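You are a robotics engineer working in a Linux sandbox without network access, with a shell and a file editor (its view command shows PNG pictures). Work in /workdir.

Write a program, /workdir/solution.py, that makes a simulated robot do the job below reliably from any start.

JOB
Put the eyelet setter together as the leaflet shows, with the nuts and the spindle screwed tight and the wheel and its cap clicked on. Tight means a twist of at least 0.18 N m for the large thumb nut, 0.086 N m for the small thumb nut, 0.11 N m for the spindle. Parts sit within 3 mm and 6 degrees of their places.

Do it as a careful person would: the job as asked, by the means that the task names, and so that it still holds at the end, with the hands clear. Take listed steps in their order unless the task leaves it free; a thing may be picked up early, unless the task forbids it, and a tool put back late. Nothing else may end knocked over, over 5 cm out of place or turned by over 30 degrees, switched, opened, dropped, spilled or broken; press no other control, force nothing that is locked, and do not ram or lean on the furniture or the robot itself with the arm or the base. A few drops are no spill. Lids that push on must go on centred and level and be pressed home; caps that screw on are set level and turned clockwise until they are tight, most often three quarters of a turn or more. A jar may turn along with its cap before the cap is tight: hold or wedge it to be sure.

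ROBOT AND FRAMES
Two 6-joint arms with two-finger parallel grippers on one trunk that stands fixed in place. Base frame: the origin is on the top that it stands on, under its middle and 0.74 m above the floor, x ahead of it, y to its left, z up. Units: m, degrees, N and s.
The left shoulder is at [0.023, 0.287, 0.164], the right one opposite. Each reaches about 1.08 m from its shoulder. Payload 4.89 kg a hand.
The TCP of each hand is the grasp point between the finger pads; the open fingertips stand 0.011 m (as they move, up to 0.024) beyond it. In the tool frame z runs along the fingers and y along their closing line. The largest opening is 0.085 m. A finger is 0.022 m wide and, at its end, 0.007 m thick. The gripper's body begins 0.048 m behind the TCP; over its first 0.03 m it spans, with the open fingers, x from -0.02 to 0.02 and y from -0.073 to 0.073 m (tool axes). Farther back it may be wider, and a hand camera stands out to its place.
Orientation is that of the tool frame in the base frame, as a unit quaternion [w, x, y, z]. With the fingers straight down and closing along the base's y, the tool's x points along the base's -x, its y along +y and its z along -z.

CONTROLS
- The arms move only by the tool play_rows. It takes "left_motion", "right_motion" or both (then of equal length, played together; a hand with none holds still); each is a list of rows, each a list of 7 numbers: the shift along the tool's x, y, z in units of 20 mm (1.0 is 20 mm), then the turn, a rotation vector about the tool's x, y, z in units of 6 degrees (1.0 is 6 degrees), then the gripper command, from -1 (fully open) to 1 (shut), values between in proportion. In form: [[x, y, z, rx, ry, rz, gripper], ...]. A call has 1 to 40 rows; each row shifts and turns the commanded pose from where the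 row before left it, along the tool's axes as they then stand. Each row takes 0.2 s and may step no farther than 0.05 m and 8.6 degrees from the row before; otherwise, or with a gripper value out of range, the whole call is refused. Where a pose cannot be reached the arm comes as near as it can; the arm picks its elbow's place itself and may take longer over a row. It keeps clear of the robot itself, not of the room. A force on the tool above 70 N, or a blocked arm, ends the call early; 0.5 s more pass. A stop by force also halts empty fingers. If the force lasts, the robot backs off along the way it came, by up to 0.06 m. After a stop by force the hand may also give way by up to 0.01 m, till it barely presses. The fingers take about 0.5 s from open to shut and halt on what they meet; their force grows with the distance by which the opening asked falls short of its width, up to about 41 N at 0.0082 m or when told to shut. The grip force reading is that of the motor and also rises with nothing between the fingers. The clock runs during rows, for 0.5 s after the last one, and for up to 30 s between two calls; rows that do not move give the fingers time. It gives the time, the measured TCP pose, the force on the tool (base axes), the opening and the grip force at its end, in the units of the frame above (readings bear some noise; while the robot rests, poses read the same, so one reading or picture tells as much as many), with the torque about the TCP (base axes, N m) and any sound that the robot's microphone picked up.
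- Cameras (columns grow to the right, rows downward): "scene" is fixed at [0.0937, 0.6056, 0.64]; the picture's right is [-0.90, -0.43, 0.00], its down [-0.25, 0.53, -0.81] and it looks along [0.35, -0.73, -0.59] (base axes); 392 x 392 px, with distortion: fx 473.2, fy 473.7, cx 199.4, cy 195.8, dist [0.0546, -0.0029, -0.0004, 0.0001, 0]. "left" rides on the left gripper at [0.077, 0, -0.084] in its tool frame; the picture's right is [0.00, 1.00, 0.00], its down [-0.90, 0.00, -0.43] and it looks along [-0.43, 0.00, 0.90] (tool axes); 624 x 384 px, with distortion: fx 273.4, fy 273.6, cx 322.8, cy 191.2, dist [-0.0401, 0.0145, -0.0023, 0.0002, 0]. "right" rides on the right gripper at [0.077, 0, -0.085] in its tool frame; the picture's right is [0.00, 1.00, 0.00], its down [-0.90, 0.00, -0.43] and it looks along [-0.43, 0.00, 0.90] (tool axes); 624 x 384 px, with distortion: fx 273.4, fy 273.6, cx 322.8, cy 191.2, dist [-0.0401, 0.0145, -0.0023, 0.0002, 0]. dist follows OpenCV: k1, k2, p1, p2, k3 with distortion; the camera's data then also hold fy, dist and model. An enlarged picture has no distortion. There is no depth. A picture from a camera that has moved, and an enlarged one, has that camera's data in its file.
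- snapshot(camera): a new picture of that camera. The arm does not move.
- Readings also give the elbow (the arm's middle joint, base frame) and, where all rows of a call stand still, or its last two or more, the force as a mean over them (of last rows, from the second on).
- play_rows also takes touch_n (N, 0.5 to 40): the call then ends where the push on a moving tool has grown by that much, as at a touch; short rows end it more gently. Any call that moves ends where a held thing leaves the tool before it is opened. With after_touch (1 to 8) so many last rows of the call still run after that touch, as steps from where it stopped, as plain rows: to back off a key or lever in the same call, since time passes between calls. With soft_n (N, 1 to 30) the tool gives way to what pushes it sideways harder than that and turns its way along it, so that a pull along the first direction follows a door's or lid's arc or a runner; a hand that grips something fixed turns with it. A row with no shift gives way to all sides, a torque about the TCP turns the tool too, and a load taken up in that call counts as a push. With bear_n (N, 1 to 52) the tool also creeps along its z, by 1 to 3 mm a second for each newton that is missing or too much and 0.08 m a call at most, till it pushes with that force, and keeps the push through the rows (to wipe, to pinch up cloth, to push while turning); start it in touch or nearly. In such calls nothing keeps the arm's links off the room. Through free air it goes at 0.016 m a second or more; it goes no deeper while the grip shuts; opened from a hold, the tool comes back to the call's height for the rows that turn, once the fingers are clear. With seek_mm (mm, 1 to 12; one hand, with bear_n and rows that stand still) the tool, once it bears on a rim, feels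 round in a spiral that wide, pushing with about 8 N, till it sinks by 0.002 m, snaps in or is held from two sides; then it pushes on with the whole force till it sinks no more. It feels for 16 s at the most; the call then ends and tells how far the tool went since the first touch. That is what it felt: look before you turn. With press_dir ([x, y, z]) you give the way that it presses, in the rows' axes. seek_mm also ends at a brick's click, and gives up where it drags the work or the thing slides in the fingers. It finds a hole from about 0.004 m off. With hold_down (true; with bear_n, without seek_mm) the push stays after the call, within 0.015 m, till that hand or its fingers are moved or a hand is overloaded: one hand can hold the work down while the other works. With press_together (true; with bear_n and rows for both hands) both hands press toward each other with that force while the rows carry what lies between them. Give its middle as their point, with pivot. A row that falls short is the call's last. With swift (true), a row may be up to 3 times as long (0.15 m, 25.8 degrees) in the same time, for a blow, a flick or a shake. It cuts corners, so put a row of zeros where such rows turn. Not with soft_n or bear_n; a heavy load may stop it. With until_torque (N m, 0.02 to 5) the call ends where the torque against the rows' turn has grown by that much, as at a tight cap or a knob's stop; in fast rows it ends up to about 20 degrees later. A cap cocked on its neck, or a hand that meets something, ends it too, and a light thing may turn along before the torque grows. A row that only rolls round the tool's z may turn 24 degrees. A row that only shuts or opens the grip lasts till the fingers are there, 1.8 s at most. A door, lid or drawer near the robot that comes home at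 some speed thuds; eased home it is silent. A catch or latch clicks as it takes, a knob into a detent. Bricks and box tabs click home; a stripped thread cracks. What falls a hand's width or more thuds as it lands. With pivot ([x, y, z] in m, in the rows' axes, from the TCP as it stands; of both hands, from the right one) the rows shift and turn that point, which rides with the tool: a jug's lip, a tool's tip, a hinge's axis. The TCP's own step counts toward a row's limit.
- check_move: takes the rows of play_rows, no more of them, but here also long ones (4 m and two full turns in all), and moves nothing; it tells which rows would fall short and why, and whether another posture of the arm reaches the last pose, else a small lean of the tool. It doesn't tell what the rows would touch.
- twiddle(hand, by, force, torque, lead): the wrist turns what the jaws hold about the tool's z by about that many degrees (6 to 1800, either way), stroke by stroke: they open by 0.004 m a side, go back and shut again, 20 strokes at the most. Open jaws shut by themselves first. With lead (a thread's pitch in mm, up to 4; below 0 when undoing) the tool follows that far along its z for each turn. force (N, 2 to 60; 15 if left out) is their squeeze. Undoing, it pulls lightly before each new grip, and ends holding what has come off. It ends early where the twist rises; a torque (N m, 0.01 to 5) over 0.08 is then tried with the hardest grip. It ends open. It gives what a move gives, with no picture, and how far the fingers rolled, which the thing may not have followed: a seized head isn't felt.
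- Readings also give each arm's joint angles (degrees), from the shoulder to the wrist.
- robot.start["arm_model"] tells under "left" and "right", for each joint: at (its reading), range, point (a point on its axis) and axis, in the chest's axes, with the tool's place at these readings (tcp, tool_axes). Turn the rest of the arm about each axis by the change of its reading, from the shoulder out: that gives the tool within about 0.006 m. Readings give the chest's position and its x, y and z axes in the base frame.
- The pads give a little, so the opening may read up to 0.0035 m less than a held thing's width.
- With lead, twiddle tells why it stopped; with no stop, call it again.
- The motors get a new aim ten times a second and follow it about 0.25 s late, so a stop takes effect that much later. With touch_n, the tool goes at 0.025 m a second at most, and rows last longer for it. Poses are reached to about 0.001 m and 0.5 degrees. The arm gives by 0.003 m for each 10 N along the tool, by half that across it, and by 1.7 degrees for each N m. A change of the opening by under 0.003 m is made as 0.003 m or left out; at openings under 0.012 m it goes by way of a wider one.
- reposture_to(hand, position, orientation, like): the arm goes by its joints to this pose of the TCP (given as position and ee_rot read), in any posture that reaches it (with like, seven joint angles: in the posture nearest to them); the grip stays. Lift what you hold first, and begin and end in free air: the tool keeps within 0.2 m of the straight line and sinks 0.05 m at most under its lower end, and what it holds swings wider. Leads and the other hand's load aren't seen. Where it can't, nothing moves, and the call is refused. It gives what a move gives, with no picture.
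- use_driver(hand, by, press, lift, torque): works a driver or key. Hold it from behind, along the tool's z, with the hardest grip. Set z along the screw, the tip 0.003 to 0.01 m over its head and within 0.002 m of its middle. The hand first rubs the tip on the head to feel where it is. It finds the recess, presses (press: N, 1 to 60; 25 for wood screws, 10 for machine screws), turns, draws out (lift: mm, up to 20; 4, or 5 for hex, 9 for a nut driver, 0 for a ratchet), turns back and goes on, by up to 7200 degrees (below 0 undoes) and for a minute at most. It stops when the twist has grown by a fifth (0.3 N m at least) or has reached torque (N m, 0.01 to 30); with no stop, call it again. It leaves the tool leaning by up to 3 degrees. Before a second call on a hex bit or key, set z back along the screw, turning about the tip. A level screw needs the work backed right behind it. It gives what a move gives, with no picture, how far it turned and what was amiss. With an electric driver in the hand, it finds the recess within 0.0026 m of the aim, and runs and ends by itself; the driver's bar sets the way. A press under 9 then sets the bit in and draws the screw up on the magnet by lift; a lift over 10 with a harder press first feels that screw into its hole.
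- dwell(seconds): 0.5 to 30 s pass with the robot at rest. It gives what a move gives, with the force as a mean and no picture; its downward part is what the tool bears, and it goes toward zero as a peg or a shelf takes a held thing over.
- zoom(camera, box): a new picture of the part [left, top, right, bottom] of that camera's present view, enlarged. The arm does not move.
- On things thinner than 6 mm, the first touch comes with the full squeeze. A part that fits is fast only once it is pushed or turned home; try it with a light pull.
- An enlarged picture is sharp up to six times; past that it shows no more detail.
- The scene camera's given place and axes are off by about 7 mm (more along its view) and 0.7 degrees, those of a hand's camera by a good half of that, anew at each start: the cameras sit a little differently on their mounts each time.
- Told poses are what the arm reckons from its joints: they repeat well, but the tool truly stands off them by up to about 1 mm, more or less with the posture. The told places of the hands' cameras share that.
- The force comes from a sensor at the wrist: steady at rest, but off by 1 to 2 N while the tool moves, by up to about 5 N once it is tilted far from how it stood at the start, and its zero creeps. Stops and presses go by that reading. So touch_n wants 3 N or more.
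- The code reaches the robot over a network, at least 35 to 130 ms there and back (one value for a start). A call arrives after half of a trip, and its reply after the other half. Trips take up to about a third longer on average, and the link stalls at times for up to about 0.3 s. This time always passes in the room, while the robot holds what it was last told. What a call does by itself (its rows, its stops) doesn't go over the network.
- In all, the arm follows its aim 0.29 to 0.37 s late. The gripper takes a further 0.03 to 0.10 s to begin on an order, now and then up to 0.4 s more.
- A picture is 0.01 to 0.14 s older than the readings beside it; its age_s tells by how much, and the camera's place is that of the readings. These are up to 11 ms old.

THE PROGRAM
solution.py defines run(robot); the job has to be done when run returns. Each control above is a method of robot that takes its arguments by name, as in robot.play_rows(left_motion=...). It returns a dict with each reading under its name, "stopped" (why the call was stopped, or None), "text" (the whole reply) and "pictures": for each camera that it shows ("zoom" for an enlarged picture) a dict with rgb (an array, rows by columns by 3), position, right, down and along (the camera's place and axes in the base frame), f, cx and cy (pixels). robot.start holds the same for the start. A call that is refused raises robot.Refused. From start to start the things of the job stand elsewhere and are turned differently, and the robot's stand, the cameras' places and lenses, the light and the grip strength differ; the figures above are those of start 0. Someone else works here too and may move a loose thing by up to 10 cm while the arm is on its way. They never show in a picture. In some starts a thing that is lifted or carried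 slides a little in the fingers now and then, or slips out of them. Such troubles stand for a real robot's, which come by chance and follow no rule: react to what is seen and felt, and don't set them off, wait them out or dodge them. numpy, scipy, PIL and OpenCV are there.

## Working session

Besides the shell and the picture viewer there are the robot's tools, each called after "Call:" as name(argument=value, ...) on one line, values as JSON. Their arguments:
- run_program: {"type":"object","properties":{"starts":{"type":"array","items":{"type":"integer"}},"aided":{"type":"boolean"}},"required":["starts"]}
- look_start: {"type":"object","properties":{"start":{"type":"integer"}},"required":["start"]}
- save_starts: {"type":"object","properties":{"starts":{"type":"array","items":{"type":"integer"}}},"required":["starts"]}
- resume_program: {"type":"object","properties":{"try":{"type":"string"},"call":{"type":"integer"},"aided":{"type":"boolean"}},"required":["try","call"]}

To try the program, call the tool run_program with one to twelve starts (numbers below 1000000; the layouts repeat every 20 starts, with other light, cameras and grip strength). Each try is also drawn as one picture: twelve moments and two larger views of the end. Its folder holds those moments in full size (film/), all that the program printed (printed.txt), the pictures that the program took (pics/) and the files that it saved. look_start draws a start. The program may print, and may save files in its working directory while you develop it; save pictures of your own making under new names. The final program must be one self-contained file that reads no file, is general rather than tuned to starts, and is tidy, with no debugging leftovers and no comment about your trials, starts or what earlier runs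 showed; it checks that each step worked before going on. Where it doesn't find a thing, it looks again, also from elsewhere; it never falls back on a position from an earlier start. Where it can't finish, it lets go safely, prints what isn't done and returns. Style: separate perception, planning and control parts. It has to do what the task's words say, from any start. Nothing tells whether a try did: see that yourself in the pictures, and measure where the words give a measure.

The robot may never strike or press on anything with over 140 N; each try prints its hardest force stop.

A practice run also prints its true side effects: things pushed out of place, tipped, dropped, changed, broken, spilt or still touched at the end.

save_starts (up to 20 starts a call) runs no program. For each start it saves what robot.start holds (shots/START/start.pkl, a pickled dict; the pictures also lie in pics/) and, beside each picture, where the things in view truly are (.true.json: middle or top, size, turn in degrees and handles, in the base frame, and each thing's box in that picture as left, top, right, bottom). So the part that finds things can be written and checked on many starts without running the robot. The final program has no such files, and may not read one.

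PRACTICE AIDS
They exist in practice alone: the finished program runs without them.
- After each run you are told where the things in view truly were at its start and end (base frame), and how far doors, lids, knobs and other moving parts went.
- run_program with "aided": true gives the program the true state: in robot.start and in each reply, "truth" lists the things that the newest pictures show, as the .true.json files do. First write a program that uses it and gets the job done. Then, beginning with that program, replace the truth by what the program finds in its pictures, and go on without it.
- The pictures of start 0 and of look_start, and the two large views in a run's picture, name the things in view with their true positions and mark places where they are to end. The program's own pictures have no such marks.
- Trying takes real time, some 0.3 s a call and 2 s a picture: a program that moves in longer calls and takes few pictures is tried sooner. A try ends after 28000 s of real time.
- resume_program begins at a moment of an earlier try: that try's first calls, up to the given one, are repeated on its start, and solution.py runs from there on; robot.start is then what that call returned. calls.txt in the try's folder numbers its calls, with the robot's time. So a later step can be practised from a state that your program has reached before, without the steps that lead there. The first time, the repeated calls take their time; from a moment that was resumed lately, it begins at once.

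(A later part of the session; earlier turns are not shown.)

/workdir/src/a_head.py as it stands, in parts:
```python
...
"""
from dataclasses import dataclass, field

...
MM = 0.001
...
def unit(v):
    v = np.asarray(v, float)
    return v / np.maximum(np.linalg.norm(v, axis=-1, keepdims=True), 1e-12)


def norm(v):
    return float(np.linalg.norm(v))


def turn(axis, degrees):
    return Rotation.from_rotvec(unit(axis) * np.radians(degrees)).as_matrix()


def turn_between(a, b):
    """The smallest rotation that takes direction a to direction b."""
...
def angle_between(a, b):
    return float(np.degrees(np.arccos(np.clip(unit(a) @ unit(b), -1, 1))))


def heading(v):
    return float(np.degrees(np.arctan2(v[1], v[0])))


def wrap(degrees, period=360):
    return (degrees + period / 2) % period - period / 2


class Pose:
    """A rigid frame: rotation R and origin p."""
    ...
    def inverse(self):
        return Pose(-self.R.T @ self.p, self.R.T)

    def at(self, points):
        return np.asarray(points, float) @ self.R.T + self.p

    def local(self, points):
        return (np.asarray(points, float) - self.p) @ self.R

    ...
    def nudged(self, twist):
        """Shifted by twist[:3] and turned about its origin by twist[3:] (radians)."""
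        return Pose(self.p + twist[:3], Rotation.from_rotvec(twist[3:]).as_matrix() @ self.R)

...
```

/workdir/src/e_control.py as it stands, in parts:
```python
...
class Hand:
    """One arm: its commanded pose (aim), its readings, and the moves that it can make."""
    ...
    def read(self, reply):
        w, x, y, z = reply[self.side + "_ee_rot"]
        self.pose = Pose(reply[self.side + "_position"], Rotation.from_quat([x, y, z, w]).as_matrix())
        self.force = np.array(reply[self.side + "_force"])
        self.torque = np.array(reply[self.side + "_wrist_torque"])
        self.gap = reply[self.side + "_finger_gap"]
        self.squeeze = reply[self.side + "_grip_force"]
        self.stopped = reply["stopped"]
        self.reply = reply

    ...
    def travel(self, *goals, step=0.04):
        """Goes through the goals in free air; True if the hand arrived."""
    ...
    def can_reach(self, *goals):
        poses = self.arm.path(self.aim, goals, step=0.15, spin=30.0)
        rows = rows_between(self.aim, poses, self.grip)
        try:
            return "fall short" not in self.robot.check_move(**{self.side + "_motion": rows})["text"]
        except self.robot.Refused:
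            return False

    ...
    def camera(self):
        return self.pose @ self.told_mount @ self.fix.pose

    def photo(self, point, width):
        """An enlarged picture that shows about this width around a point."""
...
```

View /workdir/pics/m1.png

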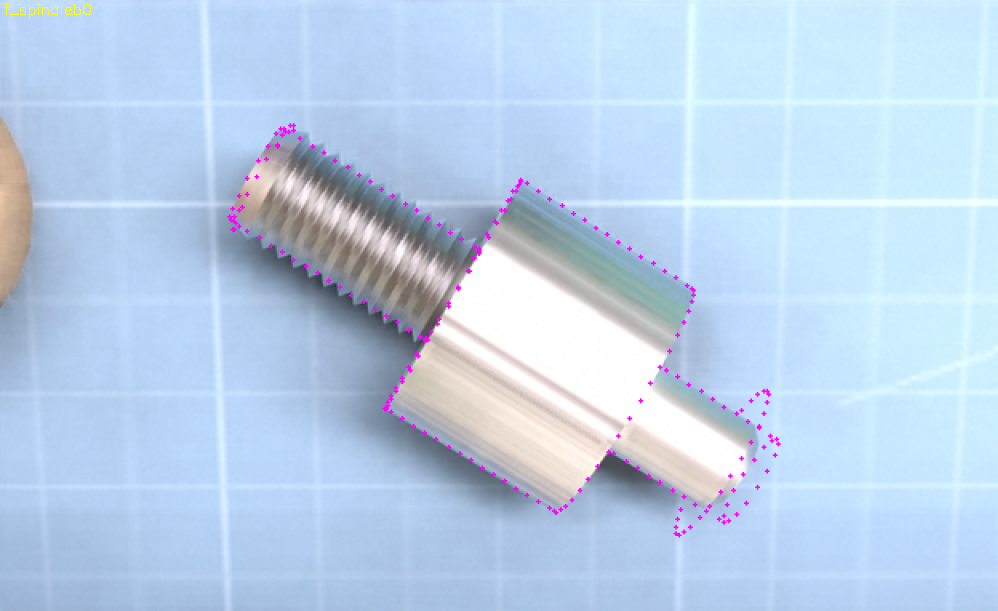

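```bash
cd /workdir && cat > src/b_shapes.py <<'EOF'


# ======================================================================================
# Shapes (given in millimetres)
# ======================================================================================

def ring(radius, z, count, centre=(0, 0)):
    """Points of a level circle and its tangents there."""
    a = (np.arange(count) + 0.5) * 2 * np.pi / count
    points = np.c_[centre[0] + radius * np.cos(a), centre[1] + radius * np.sin(a), np.full(count, z)]
    return points, np.c_[-np.sin(a), np.cos(a), np.zeros(count)]


def line(a, b, spacing):
    """Points of a straight edge, short of its ends, and its direction there."""
    count = int(np.clip(norm(b - a) / spacing, 1, 48))
    t = ((np.arange(count) + 0.5) / count)[:, None]
    return a + t * (b - a), np.tile(unit(b - a), (count, 1))


class Turned:
    """A round solid. Its profile lists (radius, height) from the foot to the top."""

    def __init__(self, *profile, centre=(0, 0)):
        self.profile = np.array(profile, float) * MM
        self.centre = np.array(centre, float) * MM
        widest = self.profile[:, 0].max()
        self.low = np.r_[self.centre - widest, self.profile[0, 1]]
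        self.high = np.r_[self.centre + widest, self.profile[-1, 1]]
        self.creases = [ring(r, z, int(np.clip(r / (0.3 * MM), 12, 64)), self.centre) for r, z in self.profile]
        self.hulls = [np.vstack([ring(r0, z0, 20, self.centre)[0], ring(r1, z1, 20, self.centre)[0]])
                      for (r0, z0), (r1, z1) in zip(self.profile, self.profile[1:]) if z1 > z0]

    def contains(self, points, margin=0.0):
        r, z = self.profile.T
        radius = np.interp(points[..., 2], z + 1e-8 * np.arange(len(z)), r)
        across = np.hypot(points[..., 0] - self.centre[0], points[..., 1] - self.centre[1])
        return (across < radius + margin) & (points[..., 2] > z[0] - margin) & (points[..., 2] < z[-1] + margin)

    def flanks(self, eye):
        """The lines along which the round sides turn away from the eye."""
        lines = []
        toward = eye[:2] - self.centre
        for (r0, z0), (r1, z1) in zip(self.profile, self.profile[1:]):
            if z1 - z0 < 2.5 * MM:
                continue
            grazing = (r0 + (r1 - r0) * (eye[2] - z0) / (z1 - z0)) / max(norm(toward), 1e-9)
            if abs(grazing) >= 1:
                continue
            for side in (1, -1):
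                a = np.arctan2(toward[1], toward[0]) + side * np.arccos(grazing)
                out = np.array([np.cos(a), np.sin(a)])
                lines.append(line(np.r_[self.centre + r0 * out, z0], np.r_[self.centre + r1 * out, z1], 1.6 * MM))
        return lines


class Block:
    """A box between two corners."""

    def __init__(self, corner, opposite):
        self.low, self.high = np.minimum(corner, opposite) * MM, np.maximum(corner, opposite) * MM
        self.hulls = [np.array([np.where([i & 1, i & 2, i & 4], self.high, self.low) for i in range(8)])]

    @cached_property
    def creases(self):
        corners = self.hulls[0]
        return [line(corners[i], corners[i | bit], 2.2 * MM) for i in range(8) for bit in (1, 2, 4) if not i & bit]

    def contains(self, points, margin=0.0):
        return ((points > self.low - margin) & (points < self.high + margin)).all(axis=-1)

    def flanks(self, eye):
        return []


def slab(length, width, height):
    return Block((-length / 2, -width / 2, 0), (length / 2, width / 2, height))


def bore(diameter, foot, top, centre=(0, 0)):
    return Turned((diameter / 2, foot), (diameter / 2, top), centre=centre)


class Shape:
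    """Solids with bores through them."""

    def __init__(self, solids, bores=()):
        self.solids, self.bores = list(solids), list(bores)
        self.hulls = [hull for solid in self.solids for hull in solid.hulls]
        self.vertices = np.vstack(self.hulls)
        self.lows, self.highs = np.array([s.low for s in self.solids]), np.array([s.high for s in self.solids])
        self.low, self.high = self.lows.min(axis=0), self.highs.max(axis=0)
        self.middle = (self.low + self.high) / 2
        self.radius = float(np.linalg.norm(self.vertices - self.middle, axis=1).max())

    @cached_property
    def skin(self):
        """Points all over the surface."""
        points = [p for solid in self.solids for p, _ in solid.creases]
        for solid in self.solids:
            step = max(3 * MM, norm(solid.high - solid.low) / 45)
            axes = [np.linspace(a, b, int((b - a) / step) + 2) for a, b in zip(solid.low, solid.high)]
            grid = np.stack(np.meshgrid(*axes), axis=-1).reshape(-1, 3)
            points.append(grid[solid.contains(grid, 0.1 * MM) & ~solid.contains(grid, -step)])
        return np.vstack(points)

    def edges(self, eye):
        """Points and tangents of all creases and of the outline as seen from the eye, hidden ones too."""
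        found = [edge for part in self.solids + self.bores for edge in part.creases]
        found += [edge for solid in self.solids for edge in solid.flanks(eye)]
        return np.vstack([p for p, _ in found]), np.vstack([t for _, t in found])

    def hides(self, points, eye, margin=-0.12 * MM):
        """Which of the points lie behind this shape, grown by the margin, as seen from the eye."""
        rays = eye - points
        hidden = np.zeros(len(points), bool)
        spans = (np.array([self.lows - margin, self.highs + margin])[:, :, None] - points) / (rays + 1e-12)
        enters = np.maximum(spans.min(axis=0).max(axis=-1), 0)
        leaves = np.minimum(spans.max(axis=0).min(axis=-1), 1)
        for solid, enter, leave in zip(self.solids, enters, leaves):
            crossing = (leave > enter) & ~hidden
            if crossing.any():
                along = enter[crossing, None] + (leave - enter)[crossing, None] * np.linspace(0.1, 0.99, 20) ** 2
                samples = points[crossing, None] + along[..., None] * rays[crossing, None]
                inside = solid.contains(samples, margin)
                for hole in self.bores:
                    inside &= ~hole.contains(samples, -margin)
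                hidden[crossing] = inside.any(axis=1)
        return hidden

    def distance(self, points):
        """From each point to the nearest of the boxes around the solids."""
        outside = np.maximum(self.lows[:, None] - points, points - self.highs[:, None])
        return np.where((outside < 0).all(axis=-1), outside.max(axis=-1),
                        np.linalg.norm(np.maximum(outside, 0), axis=-1)).min(axis=0)
EOF
cat > src/c_things.py <<'EOF'


# ======================================================================================
# The things of the job
# ======================================================================================

@dataclass(frozen=True, eq=False)
class Kind:
    """A sort of thing. Its frame stands in the middle of its foot, with z up as it is when fitted."""
    name: str
    shape: Shape
    colour: str = None
    width: float = 0.0              # between the jaws
    hold: tuple = (0.0, 0.0)        # from where to where along z the jaws can hold it
    tips: float = 0.0               # z of the fingertips in a straight grasp
    round: bool = True
    reversible: bool = False        # fits as well upside down
    shank: float = 0.0              # so much of it goes into a holder


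def part(name, colour, solids, bores, width, hold, tips, shank=0, **traits):
    return Kind(name, Shape(solids, bores), colour, width * MM, (hold[0] * MM, hold[1] * MM), tips * MM,
                shank=shank * MM, **traits)


def thumb_nut(radius, collar):
    return Turned((collar, 0), (collar, 4), (radius, 4), (radius, 13), (radius - 1, 14))


def bar_holes(outer, inner):
    return [bore(outer, 0, 14, (48, 0)), bore(outer, 0, 14, (-48, 0)), bore(inner, 0, 14)]


FENCE = part("cloth fence", "red", [slab(72, 18, 14)], [bore(7, 0, 14, (20, 0)), bore(6.2, 0, 14, (-24, 0))],
             width=18, hold=(0, 14), tips=3, round=False, reversible=True)
DIE = part("lower die", "brass",
           [Turned((4.8, 0), (6, 1.2), (6, 16), (11, 16), (11, 27.4), (10.4, 28), (3.5, 28), (3.5, 30.2), (2, 32))], [],
           width=22, hold=(16, 28), tips=18.5, shank=16)
SMALL_NUT = part("small thumb nut", "black", [thumb_nut(11, 7)], [bore(6.7, 0, 14)], width=22, hold=(4, 13), tips=3)
SPRING = part("return spring", "steel", [Turned((10.3, 0), (10.3, 39))], [bore(14.6, 0, 39)],
              width=20.6, hold=(0, 40), tips=30, reversible=True)
RAM = part("ram plate", "steel", [slab(128, 32, 14)], bar_holes(13.6, 13.1),
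           width=32, hold=(0, 14), tips=3, round=False, reversible=True)
BUFFER = part("buffer", "orange", [Turned((10, 0), (11, 1), (11, 11), (10, 12))], [bore(13, 0, 12)],
              width=22, hold=(1, 11), tips=2.5, reversible=True)
PUNCH = part("top punch", "black", [Turned((5, 0), (6, 1), (6, 26), (10, 26), (10, 36.4), (9.4, 37))], [],
             width=20, hold=(26, 37), tips=28, shank=26)
YOKE = part("yoke", "green", [slab(128, 34, 14)], bar_holes(9.2, 13.3),
            width=34, hold=(0, 14), tips=3, round=False, reversible=True)
LARGE_NUT = part("large thumb nut", "brass", [thumb_nut(14, 9)], [bore(8.6, 0, 14)], width=28, hold=(4, 13), tips=3)
SPINDLE = part("spindle", "steel",
               [Turned((4.6, 0), (5.6, 1.2), (5.6, 22), (13, 22), (13, 42), (5, 42), (5, 55), (4, 56))], [],
               width=26, hold=(22, 42), tips=31, shank=22)
WHEEL = part("hand wheel", "black",
             [Turned((29, 0), (29, 12), (27, 14), (9.5, 14), (9.5, 16), (3.5, 16), (3.5, 20.2), (2.7, 21))], [],
             width=58, hold=(0, 12), tips=3)
CAP = part("hub cap", "red", [Turned((9.5, 0), (9.5, 8.5), (7, 12))], [], width=19, hold=(0, 8.5), tips=1.5)

COLUMN = (5.9, 22), (5.9, 96), (4.9, 97), (3.85, 97), (3.85, 123), (3, 124)
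BASE = Kind("base", Shape([slab(110, 150, 22), Turned(*COLUMN, centre=(-12, 48)), Turned(*COLUMN, centre=(-12, -48)),
                           Turned((2.5, 22), (2.5, 38.3), (1.5, 39.3), centre=(36, 24)),
                           Turned((2.85, 22), (2.85, 47), (2, 48), centre=(36, -20))],
                          [bore(13, 0, 22, (-12, 0))]), "green", round=False)
HOLDER = Kind("holder", Shape([Turned((16, 0), (16, 28))], [bore(13.3, 0, 28)]), "wood")
MAT = Kind("mat", Shape([slab(520, 700, 9)]), round=False)
LEAFLET = Kind("leaflet", Shape([Block((0, -210, -4), (328, 210, 0))]), round=False)
MAST = Kind("mast", Shape([Turned((22, 0), (22, 900), centre=(-20, 0)), Block((-70, -45, 0), (68, 45, 12))]))
ARM_FOOT = Kind("arm's foot", Shape([Turned((80, 0), (80, 230))]))

WIDEST_GAP = 0.085


def tip_reach(gap):
    """How far the fingertips stand beyond the TCP."""
    return float(np.interp(gap / MM, [0, 20, 30, 40, 50, 60, 70, 85], [24.1, 24, 23.5, 22.5, 21, 18.9, 16.3, 10.7])) * MM


def finger_boxes(gap):
    """The fingers and their links in the tool frame."""
    half, tip = gap / 2 / MM, tip_reach(gap) / MM
    boxes = []
    for side in (1, -1):
        boxes += [Block((-11, side * half, tip), (11, side * (half + 7.5), tip - 38)),
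                  Block((-11, side * half, tip - 6), (11, side * (half + 15), tip - 38)),
                  Block((-14, side * half, tip - 32), (14, side * (half + 29), tip - 57)),
                  Block((-19, side * half, -32), (19, side * max(half + 29, 55), -48))]
    return boxes + [Block((-20, -75, -48), (20, 75, -103))]


def gripper_shape(gap):
    return Shape(finger_boxes(gap) + [Block((-56, -15, -84), (-28, 15, -123)), Block((62, -15, -80), (101, 15, -122)),
                                      Block((-38, -38, -103), (62, 38, -190))])


@dataclass(eq=False)
class Thing:
    kind: Kind
    pose: Pose
    score: float = 0.0

    @property
    def middle(self):
        return self.pose.at(self.kind.shape.middle)

    @property
    def foot(self):
        return float(self.pose.at(self.kind.shape.vertices)[:, 2].min())

    def hides(self, points, eye, margin):
        return self.kind.shape.hides(self.pose.local(points), self.pose.local(eye), margin)
EOF
sed -i 's/^from dataclasses import dataclass, field/from dataclasses import dataclass, field\nfrom functools import cached_property/' src/a_head.py
cat > src/d_see.py <<'EOF'


# ======================================================================================
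# Perception: pictures, and fitting shapes to their edges
# ======================================================================================

def told_camera(picture):
    axes = np.array([picture["right"], picture["down"], picture["along"]]).T
    return Pose(picture["position"], Rotation.from_matrix(axes).as_matrix())


@dataclass
class CameraFix:
    """How a hand's camera really sits, in the frame in which it is told to sit."""
    pose: Pose = field(default_factory=Pose)


class View:
    """A picture without distortion, and the camera that took it."""

    def __init__(self, picture, fix, tool, gap):
        self.picture, self.fix, self.tool, self.gap = picture, fix, tool, gap
        self.rgb = np.ascontiguousarray(picture["rgb"])
        self.f, self.centre = picture["f"], np.array([picture["cx"], picture["cy"]])
        self.size = np.array(self.rgb.shape[1::-1])
        self.told = told_camera(picture)
        self.smooth = cv2.GaussianBlur(self.rgb.astype(np.float32), (0, 0), 0.8)
        self.fingers = Thing(Kind("fingers", Shape(finger_boxes(gap))), tool)

    @property
    def pose(self):
        return self.told @ self.fix.pose

    def project(self, points):
        seen = self.pose.local(points)
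        return seen[..., :2] / np.maximum(seen[..., 2:], 1e-3) * self.f + self.centre

    def shows(self, pixels, border=3):
        return ((pixels > border) & (pixels < self.size - 1 - border)).all(axis=-1)

    def pixel_size(self, point):
        return max(float(self.pose.local(point)[2]), 0.02) / self.f

    def on_level(self, pixels, z):
        """Where the rays through the pixels meet the level z."""
        pose = self.pose
        flat = (np.asarray(pixels, float) - self.centre) / self.f
        rays = np.concatenate([flat, np.ones_like(flat[..., :1])], axis=-1) @ pose.R.T
        return pose.p + rays * (z - pose.p[2]) / np.minimum(rays[..., 2:], -0.05)

    def sample(self, image, pixels):
        pixels = pixels.astype(np.float32)
        return cv2.remap(image, pixels[..., 0], pixels[..., 1], cv2.INTER_LINEAR, borderMode=cv2.BORDER_REPLICATE)

    def cover(self, things, grown=0):
        """The pixels that the things take up, and those so many pixels around them."""
        mask = np.zeros(self.rgb.shape[:2], np.uint8)
        for thing in things:
            for hull in thing.kind.shape.hulls:
                pixels = np.clip(self.project(thing.pose.at(hull)), -2e4, 2e4)
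                cv2.fillConvexPoly(mask, cv2.convexHull(pixels.round().astype(np.int32)), 1)
        if grown:
            mask = cv2.dilate(mask, cv2.getStructuringElement(cv2.MORPH_ELLIPSE, (2 * grown + 1, 2 * grown + 1)))
        return mask.astype(bool)

    def outline(self, thing, others=()):
        """The points of a thing's edges that this picture shows, and their tangents, in the thing's frame."""
        eye = self.pose.p
        points, tangents = thing.kind.shape.edges(thing.pose.local(eye))
        keep = self.shows(self.project(thing.pose.at(points)))
        points, tangents = points[keep], tangents[keep]
        keep = ~thing.kind.shape.hides(points, thing.pose.local(eye))
        toward = unit(eye - thing.middle)
        for other in (self.fingers, *others):
            apart = norm(np.cross(other.middle - thing.middle, toward))
            if other is not thing and apart < other.kind.shape.radius + thing.kind.shape.radius:
                margin = 1.0 * MM if other is self.fingers else -0.12 * MM
                keep[keep] = ~other.hides(thing.pose.at(points[keep]), eye, margin)
        return points[keep], tangents[keep]

    def normals(self, points, tangents):
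        pixels = self.project(points)
        along = unit(self.project(points + tangents * 0.1 * MM) - pixels)
        return pixels, np.c_[-along[:, 1], along[:, 0]]

    def nearest_edges(self, pixels, normals, reach):
        """Along each normal: how many pixels away the likeliest edge lies, and how clear it is (0 to 1)."""
        steps = np.arange(-reach - 2, reach + 3)
        along = np.c_[normals[:, 1], -normals[:, 0]]
        strips = [self.sample(self.smooth, (pixels + side * along)[:, None] + normals[:, None] * steps[:, None])
                  for side in (-1.5, 0, 1.5)]
        profile = sum(strips) / 3
        across = np.linalg.norm(profile[:, 2:] - profile[:, :-2], axis=2) / 2
        askew = np.linalg.norm(strips[2] - strips[0], axis=2)[:, 2:-2] / 3
        slope, steps = across[:, 1:-1], steps[2:-2]
        peak = (slope >= across[:, :-2]) & (slope > across[:, 2:])
        clear = peak * slope ** 2 / (slope ** 2 + (2 * askew) ** 2 + 9)
        best = (clear * slope / (slope + 5) * np.exp(-(steps / reach) ** 2)).argmax(axis=1)
        rows = np.arange(len(best))
        a, b, c = (across[rows, best + k] for k in range(3))
        return steps[best] + np.clip((a - c) / np.minimum(2 * (a - 2 * b + c), -1e-6), -0.5, 0.5), clear[rows, best]


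def leeway(across=50.0, up=0.4, tilt=0.15, spin=30.0):
    """How far a pose may be off: millimetres along, and degrees about, the level axes and the vertical."""
    return np.r_[across * MM, across * MM, up * MM, np.radians([tilt, tilt, spin])]


def twist_between(a, b):
    return np.r_[b.p - a.p, Rotation.from_matrix(b.R @ a.R.T).as_rotvec()]


def edge_equations(view, pose, points, tangents, reach):
    """How the edge points move with a twist of the pose and of the camera, where they should go, and their weight."""
    points = pose.at(points)
    pixels, normals = view.normals(points, tangents @ pose.R.T)
    size = view.pixel_size(points.mean(axis=0))
    offsets, clear = view.nearest_edges(pixels, normals, int(np.clip(np.ceil(reach / size), 2, 40)))
    seen = view.pose.local(points)
    in_camera = np.c_[normals, -(normals * seen[:, :2]).sum(axis=1) / seen[:, 2]] * view.f / seen[:, 2:]
    in_world = in_camera @ view.pose.R.T
    turned = view.fix.pose.R.T
    jacobian = np.c_[in_world, np.cross(points - pose.p, in_world), -in_camera @ turned, -np.cross(seen, in_camera) @ turned]
    noise = max(0.6, 0.15 * MM / size)
    return jacobian / noise, offsets / noise, clear * min(1.0, 60 / len(points)), np.full(len(points), reach / size / noise)


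def fit(views, things, spread, reach=2.0 * MM, others=(), near=None, fix=None):
    """Moves the things, as one body, till their edges lie on those of the pictures; gives their new poses.

    spread says how far they may be off, and near = (point, distance) favours the edges around a point.
    With fix, the camera's mount is put right as well.
    """
    first = Pose(things[0].middle)
    frame, relative = first, [first.inverse() @ thing.pose for thing in things]
    unknowns = 12 if fix else 6
    stiffness = 1 / np.r_[spread, [6 * MM] * 3, np.radians([0.6] * 3)][:unknowns] ** 2
    reaches = np.r_[np.geomspace(reach, 0.3 * MM, 4 + int(np.log2(1 + reach / MM))), 0.3 * MM]
    for step, reach in enumerate(reaches):
        if step % 3 == 0:
            moved = [Thing(thing.kind, frame @ pose) for thing, pose in zip(things, relative)]
            outlines = []
            for view in views:
                found = [(pose, *view.outline(thing, [*moved, *others])) for thing, pose in zip(moved, relative)]
                points = np.vstack([pose.at(p) for pose, p, _ in found])
                if len(points) >= 8:
                    outlines.append((view, points, np.vstack([t @ pose.R.T for pose, _, t in found])))
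        if not outlines:
            break
        equations = [edge_equations(view, frame, points, tangents, reach) for view, points, tangents in outlines]
        jacobian, offsets, weights, scale = (np.concatenate(column) for column in zip(*equations))
        jacobian = jacobian[:, :unknowns]
        if near:
            apart = np.linalg.norm(frame.at(np.vstack([points for _, points, _ in outlines])) - near[0], axis=1)
            weights = weights * 4 / (1 + (apart / near[1]) ** 4)
        so_far = np.r_[twist_between(first, frame), twist_between(Pose(), fix.pose) if fix else []]
        change = np.zeros(unknowns)
        for shrink in 0.7 ** np.arange(1, 7):
            robust = weights / (1 + ((offsets - jacobian @ change) / np.maximum(1.0, scale * shrink)) ** 2)
            change = np.linalg.solve(jacobian.T @ (jacobian * robust[:, None]) + np.diag(stiffness),
                                     jacobian.T @ (robust * offsets) - stiffness * so_far)
        frame = frame.nudged(change[:6])
        if fix:
            fix.pose = fix.pose.nudged(change[6:])
    return [frame @ pose for pose in relative]
EOF
cat > src/f_plan.py <<'EOF'


# ======================================================================================
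# Planning
# ======================================================================================

DOWN = np.diag([-1.0, 1.0, -1.0])


def pointing(yaw, pitch=0.0):
    """The tool pointing down, with its camera behind it as seen along the heading yaw, and pitched back."""
    return turn(Z, yaw) @ turn(Y, pitch) @ DOWN


class Arm:
    """The build of one arm, as far as the choice of poses and paths needs it."""

    def __init__(self, start, side):
        model = start["arm_model"][side]
        chest = Pose(start["chest position"], np.array(start["chest axes"]).T)
        axes = Rotation.from_matrix(chest.R @ np.array(model["tool_axes"]).T).as_matrix()
        self.tool_at_start = Pose(start[side + "_position"], axes)
        self.foot = chest.at(model["point"][0])
        self.outward = float(np.sign(self.foot[1]))

    def facing(self, pose):
        """The heading of the plane in which the arm bends."""
        reach = (pose.p - pose.axis * 0.242 - self.foot)[:2]
        return heading(reach) + self.outward * np.degrees(np.arcsin(min(1.0, 0.134 / norm(reach))))

    def wrist(self, pose):
        """The middles of the three wrist housings."""
        sideways = turn(Z, self.facing(pose)) @ Y
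        last = pose.p - pose.axis * 0.242
        middle = last - 0.1 * unit(np.cross(pose.axis, sideways))
        return np.array([last, middle, middle + 0.127 * self.outward * sideways])

    def angles(self, pose):
        """The tool's lean from straight down, and its yaw as the last joint counts it."""
        lean = turn_between(-Z, pose.axis)
        yaw, facing = heading(-(lean.T @ pose.R)[:, 0]), self.facing(pose)
        return Rotation.from_matrix(lean).as_rotvec(), facing + wrap(yaw - facing)

    def roll(self, pose):
        """How far the last joint is from the middle of its range."""
        return self.angles(pose)[1] - self.facing(pose)

    def path(self, start, goals, step, spin=7.8):
        """Poses, a row apart, along straight lines; the last joint never passes the end of its range."""
        poses = []
        for goal in goals:
            (lean0, yaw0), (lean1, yaw1) = self.angles(start), self.angles(goal)
            leaning = np.degrees(norm(lean1 - lean0))
            count = int(np.ceil(max(norm(goal.p - start.p) / step, leaning / (0.8 * spin), 1e-9)))
            room = count * np.sqrt(max(spin ** 2 - (leaning / count) ** 2, 0)) / (1.0 if leaning < 2 else 1.25)
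            swept = np.clip(yaw1 - yaw0, -room, room)
            for t in np.arange(1, count + 1) / count:
                lean = Rotation.from_rotvec(lean0 + t * (lean1 - lean0)).as_matrix()
                poses.append(Pose(start.p + t * (goal.p - start.p), lean @ pointing(yaw0 + t * swept)))
            rest, last = yaw1 - yaw0 - swept, poses[-1]
            rolls = int(np.ceil(abs(rest) / (2.8 * spin) - 1e-9))
            poses += [last.turned(turn(-last.axis, rest * (i + 1) / rolls)) for i in range(rolls)]
            start = goal
        return poses


def camera_pose(mount, target, distance, yaw, pitch):
    """The tool pose at which its camera sees the target from that far, clear of the fingers."""
    axes = pointing(yaw, pitch)
    return Pose(np.asarray(target) - axes @ (turn(Y, 11) @ mount.axis * distance + mount.p), axes)


def eye_pose(mount, eye, target):
    """The tool pose at which its camera, at eye, has the things that lie as far ahead as target in clear view."""
    slope = np.degrees(np.arctan2(target[0] - eye[0], eye[2] - target[2]))
    axes = pointing(0, angle_between(turn(Y, 11) @ mount.axis, Z) - slope)
    return Pose(np.asarray(eye) - axes @ mount.p, axes)
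EOF
mv src/e_control.py src/g_control.py
cat > dev/util.py <<'EOF'

import pickle
def save(name,v):
    cv2.imwrite(name+'.png',v.rgb[:,:,::-1]); pickle.dump(dict(v.picture,tool=(v.tool.p,v.tool.R),gap=v.gap),open(name+'.pkl','wb'))
EOF
cat > dev/e10.py <<'EOF'
def run(robot):
    L=Hand(robot,'left'); R=Hand(robot,'right')
    pickle.dump(robot.start['truth'],open('truth.pkl','wb'))
    tr=[t for t in robot.start['truth'] if t['name']=='leaflet'][0]['centre']; B=np.array([tr[0]-0.254,tr[1],0.009])
    park={h:Pose([0.45,h.arm.outward*0.50,0.36],DOWN) for h in (L,R)}
    R.travel(park[R]); h=L
    print(h.travel(eye_pose(h.told_mount,[0.28,0.0,0.56],[0.36,0,0]))); save('wide',h.photo(h.camera.at([0,0,0.4]),2))
    for h in (L,R):
        s=h.arm.outward
        f=h.arm.facing(Pose(B+[0,0,0.2],DOWN))
        for k,(yaw,dx,dy,z) in enumerate([(-120,0.0,0.0,0.27),(0,0.03,0.04,0.17),(120,-0.02,0.0,0.18),(0,0.02,-0.06,0.29)]):
            ok=h.travel(Pose(B+turn(Z,f+yaw)@[dx,dy,z],pointing(f+yaw))); print(ok,h.reply['time_s']); save(f'c{h.side[0]}{k}',h.photo(B+[0,0,0.04],0.30))
        for k,x in enumerate((0.14,-0.04,-0.22)):
            for ex in (0.0,0.06,0.12):
                eye=np.array([B[0]-0.09+0.4*x+ex,B[1]+s*0.15,0.46])
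                g=eye_pose(h.told_mount,eye,B+[x,0,0])
                if h.can_reach(g): break
            ok=h.travel(g); print(h.side,x,ex,ok,h.reply['time_s'])
            for j,y in enumerate((0.19,-0.19)): save(f't{h.side[0]}{k}{j}',h.photo(B+[x,s*y,0],0.42))
        if h is L: print(h.travel(park[h]))
    save('truthpic',h.photo(B,2)); pickle.dump(robot.dwell(seconds=0.5).get('truth'),open('truth2.pkl','wb'))
EOF
cat src/{a_head,b_shapes,c_things,d_see,f_plan,g_control}.py dev/util.py dev/e10.py > solution.py; python -c "import solution"
```

```text
(no output)
```

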